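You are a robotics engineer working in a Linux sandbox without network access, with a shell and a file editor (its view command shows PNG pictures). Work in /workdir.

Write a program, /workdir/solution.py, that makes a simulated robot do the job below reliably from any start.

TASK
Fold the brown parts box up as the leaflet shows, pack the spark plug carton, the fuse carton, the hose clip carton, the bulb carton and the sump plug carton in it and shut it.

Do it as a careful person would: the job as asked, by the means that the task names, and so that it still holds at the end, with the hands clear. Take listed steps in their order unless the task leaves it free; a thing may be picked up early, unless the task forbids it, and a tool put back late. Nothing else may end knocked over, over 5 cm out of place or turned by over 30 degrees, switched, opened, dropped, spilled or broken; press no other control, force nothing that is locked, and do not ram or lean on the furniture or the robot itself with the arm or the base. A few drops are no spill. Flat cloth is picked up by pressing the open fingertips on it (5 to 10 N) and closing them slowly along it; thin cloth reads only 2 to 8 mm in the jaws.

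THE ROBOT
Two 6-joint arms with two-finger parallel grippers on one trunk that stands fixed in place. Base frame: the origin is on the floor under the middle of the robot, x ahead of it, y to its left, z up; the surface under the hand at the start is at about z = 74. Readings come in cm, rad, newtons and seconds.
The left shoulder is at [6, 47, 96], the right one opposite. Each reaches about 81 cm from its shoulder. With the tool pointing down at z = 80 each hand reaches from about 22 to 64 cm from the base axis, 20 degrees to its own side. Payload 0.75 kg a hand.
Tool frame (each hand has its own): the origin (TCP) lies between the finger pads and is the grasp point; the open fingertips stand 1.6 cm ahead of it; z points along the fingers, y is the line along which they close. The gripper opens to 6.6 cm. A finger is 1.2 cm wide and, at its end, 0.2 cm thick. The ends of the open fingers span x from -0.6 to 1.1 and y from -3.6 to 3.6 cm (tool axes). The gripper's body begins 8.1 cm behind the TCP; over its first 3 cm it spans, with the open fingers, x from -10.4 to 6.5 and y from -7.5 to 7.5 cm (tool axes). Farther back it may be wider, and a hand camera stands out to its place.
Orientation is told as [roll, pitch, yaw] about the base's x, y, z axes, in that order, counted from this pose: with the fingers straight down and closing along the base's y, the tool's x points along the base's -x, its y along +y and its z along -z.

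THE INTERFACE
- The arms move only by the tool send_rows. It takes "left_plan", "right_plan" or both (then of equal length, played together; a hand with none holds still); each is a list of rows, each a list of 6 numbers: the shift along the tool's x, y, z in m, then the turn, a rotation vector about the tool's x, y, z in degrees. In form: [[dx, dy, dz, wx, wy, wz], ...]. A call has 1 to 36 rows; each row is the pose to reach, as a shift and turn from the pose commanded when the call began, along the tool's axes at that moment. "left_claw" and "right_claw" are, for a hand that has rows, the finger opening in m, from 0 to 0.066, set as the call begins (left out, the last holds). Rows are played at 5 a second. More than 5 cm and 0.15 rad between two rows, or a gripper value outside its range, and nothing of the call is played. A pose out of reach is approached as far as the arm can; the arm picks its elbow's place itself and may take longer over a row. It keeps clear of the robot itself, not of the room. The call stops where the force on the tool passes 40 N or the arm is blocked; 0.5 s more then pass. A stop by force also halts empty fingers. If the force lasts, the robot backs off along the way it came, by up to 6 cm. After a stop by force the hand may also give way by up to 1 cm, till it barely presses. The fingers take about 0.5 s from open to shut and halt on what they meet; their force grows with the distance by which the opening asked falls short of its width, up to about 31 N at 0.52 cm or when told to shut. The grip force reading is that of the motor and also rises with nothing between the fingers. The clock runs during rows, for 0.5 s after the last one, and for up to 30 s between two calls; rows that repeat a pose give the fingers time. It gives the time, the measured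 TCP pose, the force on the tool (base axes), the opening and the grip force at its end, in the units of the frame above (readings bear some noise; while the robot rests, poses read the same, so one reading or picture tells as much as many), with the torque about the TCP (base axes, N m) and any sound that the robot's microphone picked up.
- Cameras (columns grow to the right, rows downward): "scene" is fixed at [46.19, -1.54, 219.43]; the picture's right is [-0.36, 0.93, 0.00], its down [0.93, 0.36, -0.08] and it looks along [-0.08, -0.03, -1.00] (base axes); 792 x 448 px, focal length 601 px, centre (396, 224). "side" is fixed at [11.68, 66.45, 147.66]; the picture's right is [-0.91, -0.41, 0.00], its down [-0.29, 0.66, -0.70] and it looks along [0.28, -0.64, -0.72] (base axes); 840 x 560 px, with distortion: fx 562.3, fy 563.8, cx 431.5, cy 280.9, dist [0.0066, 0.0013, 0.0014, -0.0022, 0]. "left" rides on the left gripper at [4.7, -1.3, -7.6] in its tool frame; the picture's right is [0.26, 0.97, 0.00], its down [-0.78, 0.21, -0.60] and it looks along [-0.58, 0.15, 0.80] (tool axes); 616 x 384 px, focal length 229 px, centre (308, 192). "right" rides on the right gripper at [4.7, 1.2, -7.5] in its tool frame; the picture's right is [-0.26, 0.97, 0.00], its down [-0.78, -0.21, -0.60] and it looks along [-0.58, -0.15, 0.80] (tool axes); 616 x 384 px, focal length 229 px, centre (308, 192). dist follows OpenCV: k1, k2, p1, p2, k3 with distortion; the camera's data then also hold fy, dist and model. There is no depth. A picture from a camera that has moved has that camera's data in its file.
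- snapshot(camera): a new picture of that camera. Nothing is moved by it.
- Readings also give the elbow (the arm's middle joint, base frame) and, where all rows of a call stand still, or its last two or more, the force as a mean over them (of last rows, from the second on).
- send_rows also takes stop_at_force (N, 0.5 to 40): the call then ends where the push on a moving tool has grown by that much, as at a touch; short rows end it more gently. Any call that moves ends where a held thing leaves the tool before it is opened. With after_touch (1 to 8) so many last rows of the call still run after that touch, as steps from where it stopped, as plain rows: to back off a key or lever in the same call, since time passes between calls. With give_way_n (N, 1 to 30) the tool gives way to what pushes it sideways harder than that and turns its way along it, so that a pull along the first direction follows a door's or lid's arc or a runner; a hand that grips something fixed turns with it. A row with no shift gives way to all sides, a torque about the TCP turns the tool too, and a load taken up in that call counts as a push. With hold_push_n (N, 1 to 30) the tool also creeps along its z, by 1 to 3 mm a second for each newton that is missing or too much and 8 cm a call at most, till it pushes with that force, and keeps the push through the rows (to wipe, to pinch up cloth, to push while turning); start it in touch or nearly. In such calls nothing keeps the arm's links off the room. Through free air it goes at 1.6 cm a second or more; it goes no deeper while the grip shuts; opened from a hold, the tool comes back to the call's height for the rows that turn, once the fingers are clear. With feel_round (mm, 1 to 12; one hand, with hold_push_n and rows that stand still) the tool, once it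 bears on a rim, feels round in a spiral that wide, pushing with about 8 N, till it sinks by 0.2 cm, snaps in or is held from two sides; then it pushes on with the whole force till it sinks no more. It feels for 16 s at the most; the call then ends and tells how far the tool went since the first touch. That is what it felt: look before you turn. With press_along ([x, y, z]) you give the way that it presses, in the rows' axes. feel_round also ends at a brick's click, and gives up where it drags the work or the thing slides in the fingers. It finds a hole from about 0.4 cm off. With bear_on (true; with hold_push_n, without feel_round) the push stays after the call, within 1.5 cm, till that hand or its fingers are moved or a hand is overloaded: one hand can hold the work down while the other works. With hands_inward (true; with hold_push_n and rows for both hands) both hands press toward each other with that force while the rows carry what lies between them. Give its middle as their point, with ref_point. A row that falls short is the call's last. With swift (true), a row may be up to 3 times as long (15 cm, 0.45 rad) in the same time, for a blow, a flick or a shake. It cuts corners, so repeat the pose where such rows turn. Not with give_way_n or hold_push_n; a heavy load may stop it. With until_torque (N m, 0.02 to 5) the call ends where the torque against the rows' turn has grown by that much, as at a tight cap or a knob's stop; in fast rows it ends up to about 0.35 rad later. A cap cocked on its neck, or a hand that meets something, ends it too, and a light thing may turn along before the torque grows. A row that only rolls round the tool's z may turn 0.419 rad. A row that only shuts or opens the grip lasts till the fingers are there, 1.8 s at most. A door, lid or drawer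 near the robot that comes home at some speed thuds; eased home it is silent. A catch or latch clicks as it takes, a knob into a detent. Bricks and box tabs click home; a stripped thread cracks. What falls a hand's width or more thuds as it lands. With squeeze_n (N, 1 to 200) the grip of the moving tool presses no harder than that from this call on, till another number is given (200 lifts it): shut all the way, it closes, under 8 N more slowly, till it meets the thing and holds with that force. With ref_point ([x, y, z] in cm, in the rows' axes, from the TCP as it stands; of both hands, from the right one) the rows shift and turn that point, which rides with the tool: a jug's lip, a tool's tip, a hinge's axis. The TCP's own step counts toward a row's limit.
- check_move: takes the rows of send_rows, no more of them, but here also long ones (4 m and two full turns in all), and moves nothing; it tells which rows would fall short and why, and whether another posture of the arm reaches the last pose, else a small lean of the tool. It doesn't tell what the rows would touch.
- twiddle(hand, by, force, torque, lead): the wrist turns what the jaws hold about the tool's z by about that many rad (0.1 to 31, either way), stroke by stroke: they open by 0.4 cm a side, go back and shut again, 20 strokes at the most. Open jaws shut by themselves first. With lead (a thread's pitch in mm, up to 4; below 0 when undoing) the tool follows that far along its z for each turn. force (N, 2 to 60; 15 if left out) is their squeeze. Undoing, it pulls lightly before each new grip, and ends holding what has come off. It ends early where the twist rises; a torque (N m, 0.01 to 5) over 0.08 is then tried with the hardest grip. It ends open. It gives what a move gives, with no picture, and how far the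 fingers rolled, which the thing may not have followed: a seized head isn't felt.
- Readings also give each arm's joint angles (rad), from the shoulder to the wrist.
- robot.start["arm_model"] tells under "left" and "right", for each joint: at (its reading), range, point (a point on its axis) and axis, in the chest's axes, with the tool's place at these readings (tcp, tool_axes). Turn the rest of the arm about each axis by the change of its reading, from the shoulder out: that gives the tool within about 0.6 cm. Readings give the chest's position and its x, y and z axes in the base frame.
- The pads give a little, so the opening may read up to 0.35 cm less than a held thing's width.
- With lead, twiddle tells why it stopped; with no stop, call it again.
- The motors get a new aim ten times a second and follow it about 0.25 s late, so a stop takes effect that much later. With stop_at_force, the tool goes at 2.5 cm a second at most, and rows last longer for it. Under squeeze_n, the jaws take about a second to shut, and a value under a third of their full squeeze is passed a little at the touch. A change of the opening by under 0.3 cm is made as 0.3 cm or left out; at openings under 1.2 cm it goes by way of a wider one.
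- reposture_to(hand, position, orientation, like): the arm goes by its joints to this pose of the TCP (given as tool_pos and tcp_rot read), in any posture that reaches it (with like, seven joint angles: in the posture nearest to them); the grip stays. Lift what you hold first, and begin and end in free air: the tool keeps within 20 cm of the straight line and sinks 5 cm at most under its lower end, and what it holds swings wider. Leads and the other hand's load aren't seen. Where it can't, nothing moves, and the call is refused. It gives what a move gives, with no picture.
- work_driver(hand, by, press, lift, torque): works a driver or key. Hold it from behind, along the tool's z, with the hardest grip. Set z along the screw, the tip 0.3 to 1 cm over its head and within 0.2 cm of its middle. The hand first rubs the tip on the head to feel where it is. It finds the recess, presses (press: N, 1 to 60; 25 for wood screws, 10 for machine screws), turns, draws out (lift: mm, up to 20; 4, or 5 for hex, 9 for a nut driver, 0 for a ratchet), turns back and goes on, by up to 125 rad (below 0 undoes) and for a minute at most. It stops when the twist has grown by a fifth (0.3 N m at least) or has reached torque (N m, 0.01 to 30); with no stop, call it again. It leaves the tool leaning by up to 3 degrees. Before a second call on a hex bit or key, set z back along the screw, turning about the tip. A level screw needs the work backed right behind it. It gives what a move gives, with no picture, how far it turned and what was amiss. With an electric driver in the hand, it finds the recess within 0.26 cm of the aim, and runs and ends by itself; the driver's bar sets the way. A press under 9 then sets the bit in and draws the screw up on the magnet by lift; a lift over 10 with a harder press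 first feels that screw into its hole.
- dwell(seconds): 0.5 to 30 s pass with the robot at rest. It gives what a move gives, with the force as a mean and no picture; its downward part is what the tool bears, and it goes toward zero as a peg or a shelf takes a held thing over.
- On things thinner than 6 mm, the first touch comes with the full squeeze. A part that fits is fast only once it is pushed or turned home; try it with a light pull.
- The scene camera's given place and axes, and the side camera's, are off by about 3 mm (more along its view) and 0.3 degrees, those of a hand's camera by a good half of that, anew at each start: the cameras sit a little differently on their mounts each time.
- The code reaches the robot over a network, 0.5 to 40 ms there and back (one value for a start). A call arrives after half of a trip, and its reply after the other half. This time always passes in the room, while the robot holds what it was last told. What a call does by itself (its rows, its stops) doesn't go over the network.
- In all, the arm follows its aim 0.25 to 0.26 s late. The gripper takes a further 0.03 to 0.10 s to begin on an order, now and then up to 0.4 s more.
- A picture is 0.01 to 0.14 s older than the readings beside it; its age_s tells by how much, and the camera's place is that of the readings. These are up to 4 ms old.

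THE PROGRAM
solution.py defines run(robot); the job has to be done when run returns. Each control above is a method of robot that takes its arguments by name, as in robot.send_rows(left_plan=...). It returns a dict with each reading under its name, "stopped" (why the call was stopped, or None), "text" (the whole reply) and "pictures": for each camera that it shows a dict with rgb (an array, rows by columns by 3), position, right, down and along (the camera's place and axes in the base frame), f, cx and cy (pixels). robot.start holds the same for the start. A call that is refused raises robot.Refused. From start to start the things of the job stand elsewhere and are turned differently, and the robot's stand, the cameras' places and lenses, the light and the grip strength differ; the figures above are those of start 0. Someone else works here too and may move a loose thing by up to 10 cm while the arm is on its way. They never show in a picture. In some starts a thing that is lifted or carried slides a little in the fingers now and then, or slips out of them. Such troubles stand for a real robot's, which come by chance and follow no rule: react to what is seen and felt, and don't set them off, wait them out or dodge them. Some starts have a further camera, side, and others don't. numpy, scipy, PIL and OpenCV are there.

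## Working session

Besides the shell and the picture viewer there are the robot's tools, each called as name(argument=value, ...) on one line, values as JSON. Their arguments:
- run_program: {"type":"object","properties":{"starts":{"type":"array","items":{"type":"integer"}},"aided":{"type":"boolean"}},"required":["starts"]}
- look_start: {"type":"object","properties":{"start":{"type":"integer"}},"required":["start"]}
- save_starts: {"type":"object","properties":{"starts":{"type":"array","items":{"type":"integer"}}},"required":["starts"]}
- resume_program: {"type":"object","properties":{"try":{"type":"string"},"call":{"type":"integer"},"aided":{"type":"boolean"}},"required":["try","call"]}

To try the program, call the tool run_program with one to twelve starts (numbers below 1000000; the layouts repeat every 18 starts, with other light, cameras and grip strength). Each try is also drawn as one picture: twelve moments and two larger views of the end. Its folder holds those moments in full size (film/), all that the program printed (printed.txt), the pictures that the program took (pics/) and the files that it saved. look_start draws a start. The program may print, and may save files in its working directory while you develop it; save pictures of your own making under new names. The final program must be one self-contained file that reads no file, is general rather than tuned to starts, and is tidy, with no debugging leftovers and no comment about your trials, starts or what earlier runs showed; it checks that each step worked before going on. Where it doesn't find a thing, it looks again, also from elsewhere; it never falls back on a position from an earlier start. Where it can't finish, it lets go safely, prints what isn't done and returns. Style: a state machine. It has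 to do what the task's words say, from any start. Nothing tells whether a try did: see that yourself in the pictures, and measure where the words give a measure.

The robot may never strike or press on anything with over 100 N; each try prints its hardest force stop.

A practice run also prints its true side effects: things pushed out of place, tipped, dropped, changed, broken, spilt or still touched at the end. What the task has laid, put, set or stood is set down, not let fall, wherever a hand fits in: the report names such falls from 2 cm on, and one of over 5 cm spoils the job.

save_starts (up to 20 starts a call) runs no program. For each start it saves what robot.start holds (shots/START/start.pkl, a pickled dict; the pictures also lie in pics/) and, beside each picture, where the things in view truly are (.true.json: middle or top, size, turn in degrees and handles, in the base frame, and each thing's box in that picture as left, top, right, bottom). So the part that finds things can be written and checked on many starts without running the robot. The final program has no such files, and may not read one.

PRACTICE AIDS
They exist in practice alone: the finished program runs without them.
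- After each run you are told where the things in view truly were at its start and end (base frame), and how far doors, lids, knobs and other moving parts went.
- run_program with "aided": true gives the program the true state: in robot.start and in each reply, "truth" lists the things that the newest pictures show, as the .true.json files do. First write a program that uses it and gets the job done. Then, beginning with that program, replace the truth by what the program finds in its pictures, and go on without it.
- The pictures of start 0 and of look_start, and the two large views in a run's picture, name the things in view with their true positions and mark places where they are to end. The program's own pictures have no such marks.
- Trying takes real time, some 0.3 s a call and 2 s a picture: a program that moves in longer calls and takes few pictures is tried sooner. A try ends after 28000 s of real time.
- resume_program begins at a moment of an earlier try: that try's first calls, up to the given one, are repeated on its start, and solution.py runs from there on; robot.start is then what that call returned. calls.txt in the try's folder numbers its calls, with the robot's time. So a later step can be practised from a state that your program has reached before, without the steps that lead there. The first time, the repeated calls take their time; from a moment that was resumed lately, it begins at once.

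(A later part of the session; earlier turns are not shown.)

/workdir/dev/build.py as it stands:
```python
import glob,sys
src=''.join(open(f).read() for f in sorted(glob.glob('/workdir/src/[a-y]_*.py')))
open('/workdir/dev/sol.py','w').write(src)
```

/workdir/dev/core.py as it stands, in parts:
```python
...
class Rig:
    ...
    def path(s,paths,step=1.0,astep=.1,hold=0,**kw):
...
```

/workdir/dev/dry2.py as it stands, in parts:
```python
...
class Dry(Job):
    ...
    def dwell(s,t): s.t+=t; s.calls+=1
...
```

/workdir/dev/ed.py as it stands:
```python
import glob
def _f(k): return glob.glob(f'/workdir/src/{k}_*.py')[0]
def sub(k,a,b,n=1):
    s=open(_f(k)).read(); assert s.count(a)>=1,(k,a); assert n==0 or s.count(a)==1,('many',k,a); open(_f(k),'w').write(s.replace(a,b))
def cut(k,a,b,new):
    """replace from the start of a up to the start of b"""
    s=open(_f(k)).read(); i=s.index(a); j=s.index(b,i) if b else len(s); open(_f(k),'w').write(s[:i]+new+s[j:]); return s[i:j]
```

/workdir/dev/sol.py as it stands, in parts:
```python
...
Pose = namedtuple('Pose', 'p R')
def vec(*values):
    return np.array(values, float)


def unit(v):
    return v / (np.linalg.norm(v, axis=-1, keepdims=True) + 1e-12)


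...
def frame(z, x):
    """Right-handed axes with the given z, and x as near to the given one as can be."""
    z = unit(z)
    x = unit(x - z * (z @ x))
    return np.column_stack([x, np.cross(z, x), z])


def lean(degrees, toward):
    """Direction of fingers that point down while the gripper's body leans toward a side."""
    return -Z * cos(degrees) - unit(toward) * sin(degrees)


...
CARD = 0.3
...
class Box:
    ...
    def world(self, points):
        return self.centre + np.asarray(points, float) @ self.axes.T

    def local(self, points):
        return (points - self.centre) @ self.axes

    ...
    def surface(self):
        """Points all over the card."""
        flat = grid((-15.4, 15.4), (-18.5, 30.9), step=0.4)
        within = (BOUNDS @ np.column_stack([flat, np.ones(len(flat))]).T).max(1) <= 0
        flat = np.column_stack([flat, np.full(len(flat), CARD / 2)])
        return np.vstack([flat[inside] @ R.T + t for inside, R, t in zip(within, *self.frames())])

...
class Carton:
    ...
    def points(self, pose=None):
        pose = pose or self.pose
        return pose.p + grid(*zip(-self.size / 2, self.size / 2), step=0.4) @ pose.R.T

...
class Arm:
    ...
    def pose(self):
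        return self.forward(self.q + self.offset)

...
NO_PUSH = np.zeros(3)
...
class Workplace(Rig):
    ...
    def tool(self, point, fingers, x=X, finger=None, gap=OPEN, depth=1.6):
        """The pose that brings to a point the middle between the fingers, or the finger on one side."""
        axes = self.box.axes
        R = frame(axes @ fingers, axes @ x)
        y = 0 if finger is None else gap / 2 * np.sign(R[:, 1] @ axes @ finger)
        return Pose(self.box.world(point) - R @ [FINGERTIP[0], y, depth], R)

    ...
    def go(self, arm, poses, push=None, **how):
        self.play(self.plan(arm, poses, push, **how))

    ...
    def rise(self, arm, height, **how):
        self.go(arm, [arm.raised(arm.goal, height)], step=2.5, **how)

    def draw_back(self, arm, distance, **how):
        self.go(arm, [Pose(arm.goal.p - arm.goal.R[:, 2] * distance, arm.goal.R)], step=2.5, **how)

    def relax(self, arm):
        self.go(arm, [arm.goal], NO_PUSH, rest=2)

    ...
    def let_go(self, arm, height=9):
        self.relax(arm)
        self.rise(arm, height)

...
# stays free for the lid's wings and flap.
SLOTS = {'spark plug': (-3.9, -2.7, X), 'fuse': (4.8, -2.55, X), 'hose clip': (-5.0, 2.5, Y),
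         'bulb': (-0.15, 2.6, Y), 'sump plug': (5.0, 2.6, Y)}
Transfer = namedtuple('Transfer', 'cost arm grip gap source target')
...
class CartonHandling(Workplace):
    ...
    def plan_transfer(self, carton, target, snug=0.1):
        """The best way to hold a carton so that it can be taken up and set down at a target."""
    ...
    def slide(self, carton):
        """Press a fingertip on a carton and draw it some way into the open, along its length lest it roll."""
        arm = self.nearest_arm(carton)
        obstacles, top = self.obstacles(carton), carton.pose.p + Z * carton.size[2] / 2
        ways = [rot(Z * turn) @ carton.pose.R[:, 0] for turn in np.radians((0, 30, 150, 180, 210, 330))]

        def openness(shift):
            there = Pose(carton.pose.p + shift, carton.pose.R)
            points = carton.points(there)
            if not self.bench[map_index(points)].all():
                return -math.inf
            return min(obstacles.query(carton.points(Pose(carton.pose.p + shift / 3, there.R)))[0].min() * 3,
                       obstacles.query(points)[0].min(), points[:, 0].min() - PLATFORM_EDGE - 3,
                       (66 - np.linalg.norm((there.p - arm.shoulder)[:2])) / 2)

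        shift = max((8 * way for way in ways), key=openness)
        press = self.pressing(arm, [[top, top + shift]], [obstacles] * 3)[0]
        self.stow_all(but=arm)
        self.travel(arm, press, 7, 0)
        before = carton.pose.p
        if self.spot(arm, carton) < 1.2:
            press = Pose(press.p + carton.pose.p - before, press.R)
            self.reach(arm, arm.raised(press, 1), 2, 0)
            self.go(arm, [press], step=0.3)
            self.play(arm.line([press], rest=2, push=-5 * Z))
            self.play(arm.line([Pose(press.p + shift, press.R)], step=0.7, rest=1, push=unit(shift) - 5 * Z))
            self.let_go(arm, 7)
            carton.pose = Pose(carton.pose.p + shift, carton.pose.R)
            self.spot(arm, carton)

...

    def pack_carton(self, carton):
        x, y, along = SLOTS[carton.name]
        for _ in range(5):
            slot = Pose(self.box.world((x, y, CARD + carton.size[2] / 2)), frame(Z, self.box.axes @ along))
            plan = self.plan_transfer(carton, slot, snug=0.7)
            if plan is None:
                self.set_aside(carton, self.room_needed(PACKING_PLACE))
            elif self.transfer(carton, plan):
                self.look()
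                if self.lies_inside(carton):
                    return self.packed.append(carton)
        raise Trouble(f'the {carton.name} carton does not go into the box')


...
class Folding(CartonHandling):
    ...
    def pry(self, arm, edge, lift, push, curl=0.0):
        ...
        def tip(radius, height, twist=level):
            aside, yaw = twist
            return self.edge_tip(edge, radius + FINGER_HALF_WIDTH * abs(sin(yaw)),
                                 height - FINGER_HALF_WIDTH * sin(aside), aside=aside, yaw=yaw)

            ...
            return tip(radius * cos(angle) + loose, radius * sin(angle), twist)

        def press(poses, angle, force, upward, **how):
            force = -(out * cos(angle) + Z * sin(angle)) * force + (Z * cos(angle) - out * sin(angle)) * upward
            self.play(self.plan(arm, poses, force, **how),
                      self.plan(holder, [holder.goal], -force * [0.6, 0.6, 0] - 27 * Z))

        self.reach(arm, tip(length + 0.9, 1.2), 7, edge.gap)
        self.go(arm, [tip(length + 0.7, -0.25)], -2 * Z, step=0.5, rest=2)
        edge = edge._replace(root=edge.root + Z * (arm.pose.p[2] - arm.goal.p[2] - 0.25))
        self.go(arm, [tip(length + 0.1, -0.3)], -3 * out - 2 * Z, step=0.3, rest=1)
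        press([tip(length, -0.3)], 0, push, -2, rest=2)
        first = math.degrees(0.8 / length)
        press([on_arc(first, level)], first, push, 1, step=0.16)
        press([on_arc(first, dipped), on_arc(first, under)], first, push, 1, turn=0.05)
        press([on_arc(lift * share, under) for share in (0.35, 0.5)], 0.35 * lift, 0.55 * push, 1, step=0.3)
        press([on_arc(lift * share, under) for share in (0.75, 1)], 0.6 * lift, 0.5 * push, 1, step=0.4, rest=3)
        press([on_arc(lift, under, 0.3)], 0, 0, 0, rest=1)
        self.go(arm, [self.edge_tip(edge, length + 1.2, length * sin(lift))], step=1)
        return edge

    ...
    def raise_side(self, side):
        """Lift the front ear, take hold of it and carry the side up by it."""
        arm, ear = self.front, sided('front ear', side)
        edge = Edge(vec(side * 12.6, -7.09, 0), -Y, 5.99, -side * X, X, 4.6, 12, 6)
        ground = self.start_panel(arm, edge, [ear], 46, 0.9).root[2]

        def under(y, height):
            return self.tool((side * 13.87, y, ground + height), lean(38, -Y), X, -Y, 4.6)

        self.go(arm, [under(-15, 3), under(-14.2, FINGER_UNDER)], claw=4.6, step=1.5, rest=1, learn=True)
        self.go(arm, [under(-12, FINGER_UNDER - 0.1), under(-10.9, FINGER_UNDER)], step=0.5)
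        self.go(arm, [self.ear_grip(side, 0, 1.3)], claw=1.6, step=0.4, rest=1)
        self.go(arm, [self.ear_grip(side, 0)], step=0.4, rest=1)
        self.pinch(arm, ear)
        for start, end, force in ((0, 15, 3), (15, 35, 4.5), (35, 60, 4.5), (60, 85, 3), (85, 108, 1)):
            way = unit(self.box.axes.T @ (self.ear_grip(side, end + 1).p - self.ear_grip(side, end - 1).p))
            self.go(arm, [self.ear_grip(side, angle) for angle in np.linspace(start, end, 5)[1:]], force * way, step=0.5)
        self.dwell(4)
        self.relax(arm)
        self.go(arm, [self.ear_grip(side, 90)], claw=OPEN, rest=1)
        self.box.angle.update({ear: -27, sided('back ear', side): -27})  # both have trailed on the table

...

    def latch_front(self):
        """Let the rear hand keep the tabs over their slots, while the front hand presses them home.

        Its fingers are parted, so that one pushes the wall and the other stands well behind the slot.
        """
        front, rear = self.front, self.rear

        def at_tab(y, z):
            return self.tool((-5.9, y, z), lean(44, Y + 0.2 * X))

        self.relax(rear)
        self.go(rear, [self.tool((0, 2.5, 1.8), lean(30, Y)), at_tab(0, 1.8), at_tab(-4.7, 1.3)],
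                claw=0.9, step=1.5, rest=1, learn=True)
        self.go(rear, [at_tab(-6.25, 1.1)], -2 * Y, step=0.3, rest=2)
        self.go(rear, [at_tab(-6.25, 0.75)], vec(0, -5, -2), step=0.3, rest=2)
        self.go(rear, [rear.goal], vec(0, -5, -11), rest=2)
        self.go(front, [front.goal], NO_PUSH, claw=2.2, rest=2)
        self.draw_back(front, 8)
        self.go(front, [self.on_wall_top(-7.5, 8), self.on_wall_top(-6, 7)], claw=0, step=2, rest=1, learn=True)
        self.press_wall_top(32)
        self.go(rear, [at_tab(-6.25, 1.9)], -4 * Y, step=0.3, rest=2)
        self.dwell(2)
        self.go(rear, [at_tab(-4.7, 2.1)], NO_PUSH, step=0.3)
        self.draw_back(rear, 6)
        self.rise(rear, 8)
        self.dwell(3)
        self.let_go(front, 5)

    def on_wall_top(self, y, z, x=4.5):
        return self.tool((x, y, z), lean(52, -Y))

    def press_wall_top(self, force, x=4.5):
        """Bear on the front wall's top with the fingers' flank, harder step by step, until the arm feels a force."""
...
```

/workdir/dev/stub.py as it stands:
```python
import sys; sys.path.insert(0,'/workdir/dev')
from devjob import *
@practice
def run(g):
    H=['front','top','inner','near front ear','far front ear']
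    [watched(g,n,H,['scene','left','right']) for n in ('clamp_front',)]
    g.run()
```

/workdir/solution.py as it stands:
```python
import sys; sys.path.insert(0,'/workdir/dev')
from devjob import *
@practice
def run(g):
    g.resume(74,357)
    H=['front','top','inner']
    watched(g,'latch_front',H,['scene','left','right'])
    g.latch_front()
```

```bash
cd /workdir/runs; grep -h "slide" 074_start31/trace.txt | head -42 | cut -c1-170; for d in 06* 07*; do if grep -q "slide\[" $d/out.txt 2>/dev/null; then echo == $d; grep -A2 "slide\[" $d/out.txt | grep -v "^--" | awk 'NR%3==0' | cut -c1-140; fi; done
```

```text
57 109 set_aside/slide l rows 9 goal [ 30.85 -26.55  10.86] off [-0.18  0.19  0.05] F [-1.82 -0.32 -0.2 ] push [0. 0. 0.] gap 0.0
58 110 set_aside/slide l rows 3 goal [ 30.85 -26.55  10.86] off [-0.05  0.24  0.02] F [-2.24  1.24 -0.1 ] push [0. 0. 0.] gap 0.0
60 112 set_aside/slide l rows 2 goal [ 30.95 -26.4    6.86] off [-0.04  0.33  0.17] F [ 0.11 -0.28  1.4 ] push [0. 0. 0.] gap 0.0
61 112 set_aside/slide l rows 2 goal [ 30.95 -26.4    4.86] off [-0.08  0.46  0.04] F [-1.52  0.02  0.9 ] push [0. 0. 0.] gap 0.0
62 114 set_aside/slide l rows 2 goal [ 30.95 -26.4    4.86] off [ 0.13 -0.08  0.07] F [-2.55  0.14 -0.8 ] push [0. 0. 0.] gap 0.0
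63 114 set_aside/slide l rows 2 goal [ 30.95 -26.4    4.86] off [ 0.09 -0.08 -0.02] F [1.63 0.24 1.  ] push [0. 0. 0.] gap 0.0
64 116 set_aside/slide l rows 4 goal [ 30.95 -26.4    3.86] off [-0.1  -0.36  0.03] F [ 2.43 -1.7   8.6 ] push [0. 0. 0.] gap 0.0
65 117 set_aside/slide l rows 3 goal [ 30.95 -26.4    3.86] off [-0.14 -0.36  0.01] F [ 1.24  0.4  13.  ] push [ 0.  0. -5.] gap 0.0
66 120 set_aside/slide l rows 13 goal [ 24.49 -21.68   3.86] off [ 0.09 -0.52  0.02] F [ 6.29 -2.93 12.3 ] push [-0.81  0.59 -5.  ] gap 0.0
67 121 set_aside/slide l rows 3 goal [ 24.49 -21.68   3.86] off [-0.01 -0.45  0.07] F [ 3.56 -3.4   7.7 ] push [0. 0. 0.] gap 0.0
68 122 set_aside/slide l rows 3 goal [ 24.49 -21.68  10.86] off [ 0.15 -0.41 -0.39] F [ 0.18 -1.22 -2.4 ] push [0. 0. 0.] gap 0.0
70 125 set_aside/slide l rows 1 goal [ 24.58 -21.73  10.85] off [ 0.05 -0.27 -0.13] F [ 1.68 -0.39  0.5 ] push [0. 0. 0.] gap 0.0
71 126 set_aside/slide l rows 3 goal [ 24.58 -21.73  10.85] off [ 0.02 -0.28 -0.13] F [ 2.27 -0.79  0.1 ] push [0. 0. 0.] gap 0.0
73 128 set_aside/slide l rows 2 goal [ 24.51 -21.76   6.85] off [ 0.02 -0.15  0.08] F [0.32 0.02 1.3 ] push [0. 0. 0.] gap 0.0
74 128 set_aside/slide l rows 2 goal [ 24.51 -21.76   4.85] off [ 0.06 -0.05  0.04] F [-0.48  0.13  1.9 ] push [0. 0. 0.] gap 0.0
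75 130 set_aside/slide l rows 4 goal [ 24.51 -21.76   3.85] off [-0.09 -0.12  0.09] F [ 0.38 -0.92  3.3 ] push [0. 0. 0.] gap 0.0
76 131 set_aside/slide l rows 3 goal [ 24.51 -21.76   3.85] off [-0.09 -0.13  0.03] F [-1.93  1.8   9.9 ] push [ 0.  0. -5.] gap 0.0
77 134 set_aside/slide l rows 13 goal [ 22.99 -29.61   3.85] off [-0.01  0.13 -0.04] F [1.78 3.55 7.6 ] push [-0.19 -0.98 -5.  ] gap 0.0
78 135 set_aside/slide l rows 3 goal [ 22.99 -29.61   3.85] off [-0.14 -0.01 -0.01] F [0.6 0.9 2.9] push [0. 0. 0.] gap 0.0
79 136 set_aside/slide l rows 3 goal [ 22.99 -29.61  10.85] off [-0.   -0.21 -0.13] F [-0.18 -0.61 -1.5 ] push [0. 0. 0.] gap 0.0
537 866 set_aside/slide r rows 1 goal [ 0.5 28.7 22. ] off [ 0.27  0.06 -0.46] F [ 0.2  0.2 -1.6] push [0. 0. 0.] gap 0.0
538 870 set_aside/slide r rows 14 goal [17.54 67.73 30.  ] off [ 0.21 -0.18 -0.5 ] F [ 0.9   0.08 -0.8 ] push [0. 0. 0.] gap 6.6
539 872 set_aside/slide l rows 9 goal [-27.09  -6.5   10.76] off [ 0.06 -0.56 -0.53] F [ 4.42 -3.6   0.4 ] push [0. 0. 0.] gap 0.0
540 873 set_aside/slide l rows 3 goal [-27.09  -6.5   10.76] off [-0.03 -0.5  -0.49] F [ 4.73 -3.11 -0.1 ] push [0. 0. 0.] gap 0.0
542 874 set_aside/slide l rows 2 goal [-27.12  -6.08   6.76] off [ 0.09 -0.31 -0.27] F [ 4.03 -3.19  0.3 ] push [0. 0. 0.] gap 0.0
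543 876 set_aside/slide l rows 3 goal [-27.13  -6.07   4.76] off [ 0.04 -0.3  -0.38] F [ 3.84 -2.49  1.8 ] push [0. 0. 0.] gap 0.0
544 876 set_aside/slide l rows 2 goal [-27.13  -6.07   4.76] off [ 0.23 -0.16 -0.31] F [ 5.02 -3.52  1.3 ] push [0. 0. 0.] gap 0.0
545 878 set_aside/slide l rows 2 goal [-27.13  -6.07   4.76] off [-0.02  0.17  0.17] F [ 4.92 -3.51  0.3 ] push [0. 0. 0.] gap 0.0
546 878 set_aside/slide l rows 2 goal [-27.13  -6.07   4.76] off [-0.08  0.09  0.25] F [-6.01  3.94 -0.3 ] push [0. 0. 0.] gap 0.0
547 880 set_aside/slide l rows 4 goal [-27.26  -5.98   3.76] off [-0.07  0.2   0.35] F [ 3.32 -3.68  0.7 ] push [0. 0. 0.] gap 0.0
548 881 set_aside/slide l rows 3 goal [-27.26  -5.98   3.76] off [-0.08  0.2   0.14] F [ 0.47 -1.11  4.4 ] push [ 0.  0. -5.] gap 0.0
549 884 set_aside/slide l rows 13 goal [-23.48 -13.04   3.76] off [ 0.26 -0.55 -1.01] F [-3.76  1.69 -1.4 ] push [ 0.47 -0.88 -5.  ] gap 0.0
550 885 set_aside/slide l rows 3 goal [-23.48 -13.04   3.76] off [-0.04 -0.34 -0.11] F [-1.88  0.94 -1.9 ] push [0. 0. 0.] gap 0.0
551 886 set_aside/slide l rows 3 goal [-23.48 -13.04  10.76] off [-0.37 -0.21  0.06] F [-0.22 -0.7  -0.8 ] push [0. 0. 0.] gap 0.0
553 889 set_aside/slide l rows 2 goal [-26.46  -8.3   10.76] off [ 0.22 -0.1  -0.27] F [ 2.95 -2.27  0.9 ] push [0. 0. 0.] gap 0.0
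554 890 set_aside/slide l rows 3 goal [-26.46  -8.3   10.76] off [ 0.16 -0.1  -0.19] F [ 3.44 -2.68 -0.2 ] push [0. 0. 0.] gap 0.0
556 892 set_aside/slide l rows 2 goal [-26.54  -8.27   6.76] off [ 0.29 -0.02 -0.24] F [-0.11 -0.5  -0.1 ] push [0. 0. 0.] gap 0.0
557 892 set_aside/slide l rows 2 goal [-26.54  -8.27   4.76] off [ 0.36 -0.01 -0.32] F [-1.    0.02  0.6 ] push [0. 0. 0.] gap 0.0
558 893 set_aside/slide l rows 2 goal [-26.54  -8.27   4.76] off [ 0.29 -0.23 -0.54] F [ 4.25 -2.4   1.7 ] push [0. 0. 0.] gap 0.0
559 894 set_aside/slide l rows 2 goal [-26.54  -8.27   4.76] off [-0.17 -0.05 -0.05] F [ 3.75 -2.09  1.5 ] push [0. 0. 0.] gap 0.0
560 895 set_aside/slide l rows 2 goal [-26.54  -8.27   4.76] off [-0.12  0.06  0.02] F [-4.13  3.1  -1.6 ] push [0. 0. 0.] gap 0.0
561 897 set_aside/slide l rows 4 goal [-26.54  -8.27   3.76] off [-0.08  0.03  0.12] F [ 5.03 -3.02  3.4 ] push [0. 0. 0.] gap 0.0
== 065_start4
      spot@586 moved 0.4 bulb [ 32.29 -48.51  75.1 ] [6.  3.4 2.2] err [0.99 0.39 0.  ] 2 tilt 0
== 067_start13
      spot@45 moved 6.0 spark plug [62.56  9.96 75.15] [9.  2.3 2.3] err [-0.44 -0.04  0.05] 0 tilt 90
      spot@57 moved 5.9 spark plug [62.08 12.02 75.15] [9.  2.3 2.3] err [-0.42 -0.08  0.05] -1 tilt 180
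      spot@71 moved 6.2 spark plug [60.58 12.75 75.15] [9.  2.3 2.3] err [-0.32 -0.15  0.05] -0 tilt 90
      spot@85 moved 6.3 spark plug [60.02 14.33 75.15] [9.  2.3 2.3] err [-0.38 -0.07  0.05] -2 tilt 0
      spot@97 moved 6.2 spark plug [59.61 16.06 75.15] [9.  2.3 2.3] err [-0.39 -0.04  0.05] -1 tilt 90
      spot@111 moved 6.2 spark plug [58.92 17.72 75.15] [9.  2.3 2.3] err [-0.28  0.02  0.05] -1 tilt 180
      spot@123 moved 3.8 spark plug [59.42 21.79 75.15] [9.  2.3 2.3] err [-0.28 -0.11  0.05] -1 tilt 90
== 067_start16
      spot@80 moved 7.9 fuse [23.97 29.22 75.  ] [7.  2.8 2. ] err [-0.13 -0.18  0.  ] 0 tilt 0
      spot@93 moved 3.9 fuse [26.95 31.36 75.4 ] [7.  2.  2.8] err [0.25 0.46 0.4 ] 1 tilt 0
== 069_start22
      spot@815 moved 0.4 bulb [ 31.25 -39.87  75.1 ] [6.  3.4 2.2] err [0.85 0.53 0.  ] -0 tilt 0
== 069_start31
      spot@47 moved 0.4 spark plug [61.55 16.39 75.15] [9.  2.3 2.3] err [-0.15 -0.01  0.05] 0 tilt 0
      spot@61 moved 0.7 spark plug [58.25 24.42 75.15] [9.  2.3 2.3] err [-0.05  0.12  0.05] -0 tilt 0
      spot@116 moved 0.1 hose clip [25.82 22.07 75.2 ] [6.5 3.4 2.4] err [-0.08  0.17  0.  ] -1 tilt 0
      spot@127 moved 0.2 hose clip [30.09 29.03 75.2 ] [6.5 3.4 2.4] err [-0.11  0.13  0.  ] -1 tilt 0
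== 072_start22
      spot@570 moved 0.3 bulb [ 31.23 -39.87  75.1 ] [6.  3.4 2.2] err [0.93 0.43 0.  ] 1 tilt 0
== 072_start31
      spot@47 moved 4.5 spark plug [63.32 11.85 75.15] [9.  2.3 2.3] err [-0.18  0.15  0.05] 2 tilt 90
      spot@61 moved 4.2 spark plug [62.96 15.64 75.15] [9.  2.3 2.3] err [-0.64  4.04  0.05] -6 tilt 90
      spot@93 moved 0.1 hose clip [26.14 22.21 75.2 ] [6.5 3.4 2.4] err [ 4.34 -6.69  0.  ] -1 tilt 0
      spot@106 moved 0.0 hose clip [30.31 29.13 75.2 ] [6.5 3.4 2.4] err [8.51 0.23 0.  ] -2 tilt 0
      spot@587 moved 3.3 spark plug [62.87 20.42 75.15] [9.  2.3 2.3] err [-0.03  0.12  0.05] 0 tilt 90
      spot@601 moved 5.0 spark plug [60.72 18.07 75.15] [9.  2.3 2.3] err [-0.08 -0.03  0.05] -0 tilt 0
      spot@613 moved 4.7 spark plug [62.26 22.02 75.15] [9.  2.3 2.3] err [-0.14  0.12  0.05] -0 tilt 0
      spot@627 moved 0.1 spark plug [55.74 17.2  75.15] [9.  2.3 2.3] err [ 0.04 -0.    0.05] -1 tilt 0
== 073_start31
      spot@47 moved 4.8 spark plug [63.4  11.52 75.15] [9.  2.3 2.3] err [-0.2  -0.08  0.05] -0 tilt 90
      spot@61 moved 5.6 spark plug [63.53 14.03 75.15] [9.  2.3 2.3] err [-0.17  0.03  0.05] 1 tilt 180
      spot@95 moved 0.1 hose clip [26.   22.17 75.2 ] [6.5 3.4 2.4] err [ 0.   -0.03  0.  ] -2 tilt 0
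      spot@109 moved 0.2 hose clip [30.07 29.03 75.2 ] [6.5 3.4 2.4] err [-0.03  0.03  0.  ] -2 tilt 0
== 074_start22
      spot@605 moved 7.1 bulb [ 35.06 -45.53  75.1 ] [6.  3.4 2.2] err [0.86 0.37 0.  ] -3 tilt 0
== 074_start31
      spot@69 moved 0.1 hose clip [25.85 22.2  75.2 ] [6.5 3.4 2.4] err [-0.15 -0.    0.  ] -3 tilt 0
      spot@80 moved 0.1 hose clip [30.23 28.79 75.2 ] [6.5 3.4 2.4] err [-0.07  0.09  0.  ] -2 tilt 0
      spot@552 moved 5.6 spark plug [62.73 10.53 75.15] [9.  2.3 2.3] err [-0.27  0.03  0.05] -0 tilt 90
      spot@566 moved 5.8 spark plug [63.16 12.96 75.15] [9.  2.3 2.3] err [-0.24 -0.04  0.05] -0 tilt 180
      spot@577 moved 4.6 spark plug [63.16 16.39 75.15] [9.  2.3 2.3] err [-0.24  0.09  0.05] 0 tilt 90
      spot@591 moved 4.5 spark plug [63.81 19.88 75.15] [9.  2.3 2.3] err [-0.19  0.08  0.05] 1 tilt 0
      spot@603 moved 3.9 spark plug [60.84 16.92 75.15] [9.  2.3 2.3] err [-0.06  0.02  0.05] -1 tilt 90
      spot@629 moved 0.4 spark plug [59.97 25.23 75.15] [9.  2.3 2.3] err [-0.03  0.03  0.05] 0 tilt 90
```

```bash
cd /workdir/dev; cat > e1.py <<'EOF'
from ed import *
cut('f', '    def latch_front(self):', '    def on_wall_top(', '''    def latch_front(self):
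        """Let the rear hand keep the tabs over their slots, while the front hand presses them home.

        Its fingertips stand askew: one corner pushes the tab, the other bears on the floor behind the slot.
        """
        front, rear = self.front, self.rear

        def at_tab(y, z):
            return self.tool((-5.9, y, z), lean(44, Y + 0.36 * X), vec(1, -0.36, 0.12))

        self.relax(rear)
        self.go(rear, [self.tool((0, 2.5, 1.5), lean(30, Y)), at_tab(0, 1.5), at_tab(-4.8, 1.05)],
                step=1.5, rest=1, learn=True)
        self.go(rear, [at_tab(-6.4, 0.85)], -2 * Y, step=0.3, rest=2)
        self.go(rear, [at_tab(-6.4, 0.5)], vec(0, -5, -2), step=0.3, rest=2)
        self.go(rear, [rear.goal], vec(0, -5, -11), rest=2)
        self.go(front, [front.goal], NO_PUSH, claw=2.2, rest=2)
        self.draw_back(front, 8)
        self.go(front, [self.on_wall_top(-7.5, 8), self.on_wall_top(-6, 7)], claw=0, step=2, rest=1, learn=True)
        self.press_wall_top(32)
        self.go(rear, [at_tab(-6.4, 1.65)], -4 * Y, step=0.3, rest=2)
        self.dwell(2)
        self.go(rear, [at_tab(-4.8, 1.85)], NO_PUSH, step=0.3)
        self.draw_back(rear, 6)
        self.rise(rear, 8)
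        self.dwell(3)
        self.let_go(front, 5)

''')
sub('f', '''        self.go(arm, [tip(length + 0.7, -0.25)], -2 * Z, step=0.5, rest=2)
        edge = edge._replace(root=edge.root + Z * (arm.pose.p[2] - arm.goal.p[2] - 0.25))
        self.go(arm, [tip(length + 0.1, -0.3)], -3 * out - 2 * Z, step=0.3, rest=1)
        press([tip(length, -0.3)], 0, push, -2, rest=2)
''', '''        height = -0.2
        self.go(arm, [tip(length + 0.7, height)], -2 * Z, step=0.5, rest=2)
        ground = height + arm.pose.p[2] - arm.goal.p[2]
        for short, force in ((0.35, 1.5), (0.1, 3), (0, push), (0, push)):
            height += np.clip((arm.force[2] - 7) / 60, -0.12, 0.3)  # on the table, but free to slide
            press([tip(length + short, height)], 0, force, -2, rest=2)
        edge = edge._replace(root=edge.root + Z * ground)
''')
sub('f', "-side * X, X, 4.6, 12, 6)", "-side * X, X, 4.6, 12, 7.5)")
sub('e', '''SLOTS = {'spark plug': (-3.9, -2.7, X), 'fuse': (4.8, -2.55, X), 'hose clip': (-5.0, 2.5, Y),
         'bulb': (-0.15, 2.6, Y), 'sump plug': (5.0, 2.6, Y)}''', '''SLOTS = {'spark plug': (-3.9, -2.7, X), 'fuse': (4.8, -2.55, X), 'hose clip': (-0.15, 2.9, Y),
         'bulb': (-5.0, 2.5, Y), 'sump plug': (5.0, 2.6, Y)}''')
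sub('e', '''        shift = max((8 * way for way in ways), key=openness)
''', '''        shift = max((8 * way for way in ways), key=openness)
        top = top - 0.4 * carton.size[2] * unit(shift)
''')
sub('e', '''    def pack_carton(self, carton):
        x, y, along = SLOTS[carton.name]
        for _ in range(5):
            slot = Pose(self.box.world((x, y, CARD + carton.size[2] / 2)), frame(Z, self.box.axes @ along))
            plan = self.plan_transfer(carton, slot, snug=0.7)
''', '''    def slot(self, carton):
        """A carton's pose in the box; in the back row, midway between what stands before and behind it."""
        x, y, along = SLOTS[carton.name]
        if along is Y:
            things = self.box.local(np.vstack([self.box.surface()] + [each.points() for each in self.packed]))
            lane = things[(abs(things[:, 0] - x) < carton.size[1] / 2 + 0.3) & (things[:, 2] > 1), 1]
            y = np.clip((lane[lane < y].max() + lane[lane > y].min(initial=7)) / 2, y - 0.3, y + 0.4)
        return Pose(self.box.world((x, y, CARD + carton.size[2] / 2)), frame(Z, self.box.axes @ along))

    def pack_carton(self, carton):
        for _ in range(8):
            plan = self.plan_transfer(carton, self.slot(carton), snug=0.7)
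''')
EOF
python e1.py; python build.py; sed -i "s/for n in ('clamp_front',)/for n in ('latch_front',)/" stub.py; timeout 560 python dry2.py 0 15 13 7 2>&1 | tail -30
```

```text
start 15
The box is folded, packed and shut.
  t 997 calls 519 pics 115 cpu 31 ['spark plug:l:0.2', 'fuse:l:0.4', 'bulb:r:0.4', 'spark plug:l:1.5', 'fuse:l:2.2', 'hose clip:l:0.3', 'bulb:r:1.8', 'sump plug:r:1.4']
start 13
The box is folded, packed and shut.
  t 1006 calls 538 pics 121 cpu 31 ['fuse:l:0.1', 'SLIDE hose clip', 'SLIDE hose clip', 'hose clip:l:0.3', 'SLIDE spark plug', 'SLIDE spark plug', 'spark plug:l:2.1', 'fuse:l:2.2', 'hose clip:l:0.3', 'bulb:r:2.0', 'sump plug:r:1.4']
start 7
The box is folded, packed and shut.
  t 978 calls 518 pics 115 cpu 20 ['fuse:l:0.4', 'bulb:r:0.1', 'sump plug:r:0.2', 'spark plug:l:4.6', 'fuse:l:3.0', 'hose clip:l:0.5', 'bulb:r:1.9', 'sump plug:r:1.4']
```

```bash
cd /workdir/dev; cat > stub.py <<'EOF'
import sys; sys.path.insert(0,'/workdir/dev')
from devjob import *
@practice
def run(g):
    g.run()
EOF
cp stub.py ../solution.py
```

```text
(no output)
```

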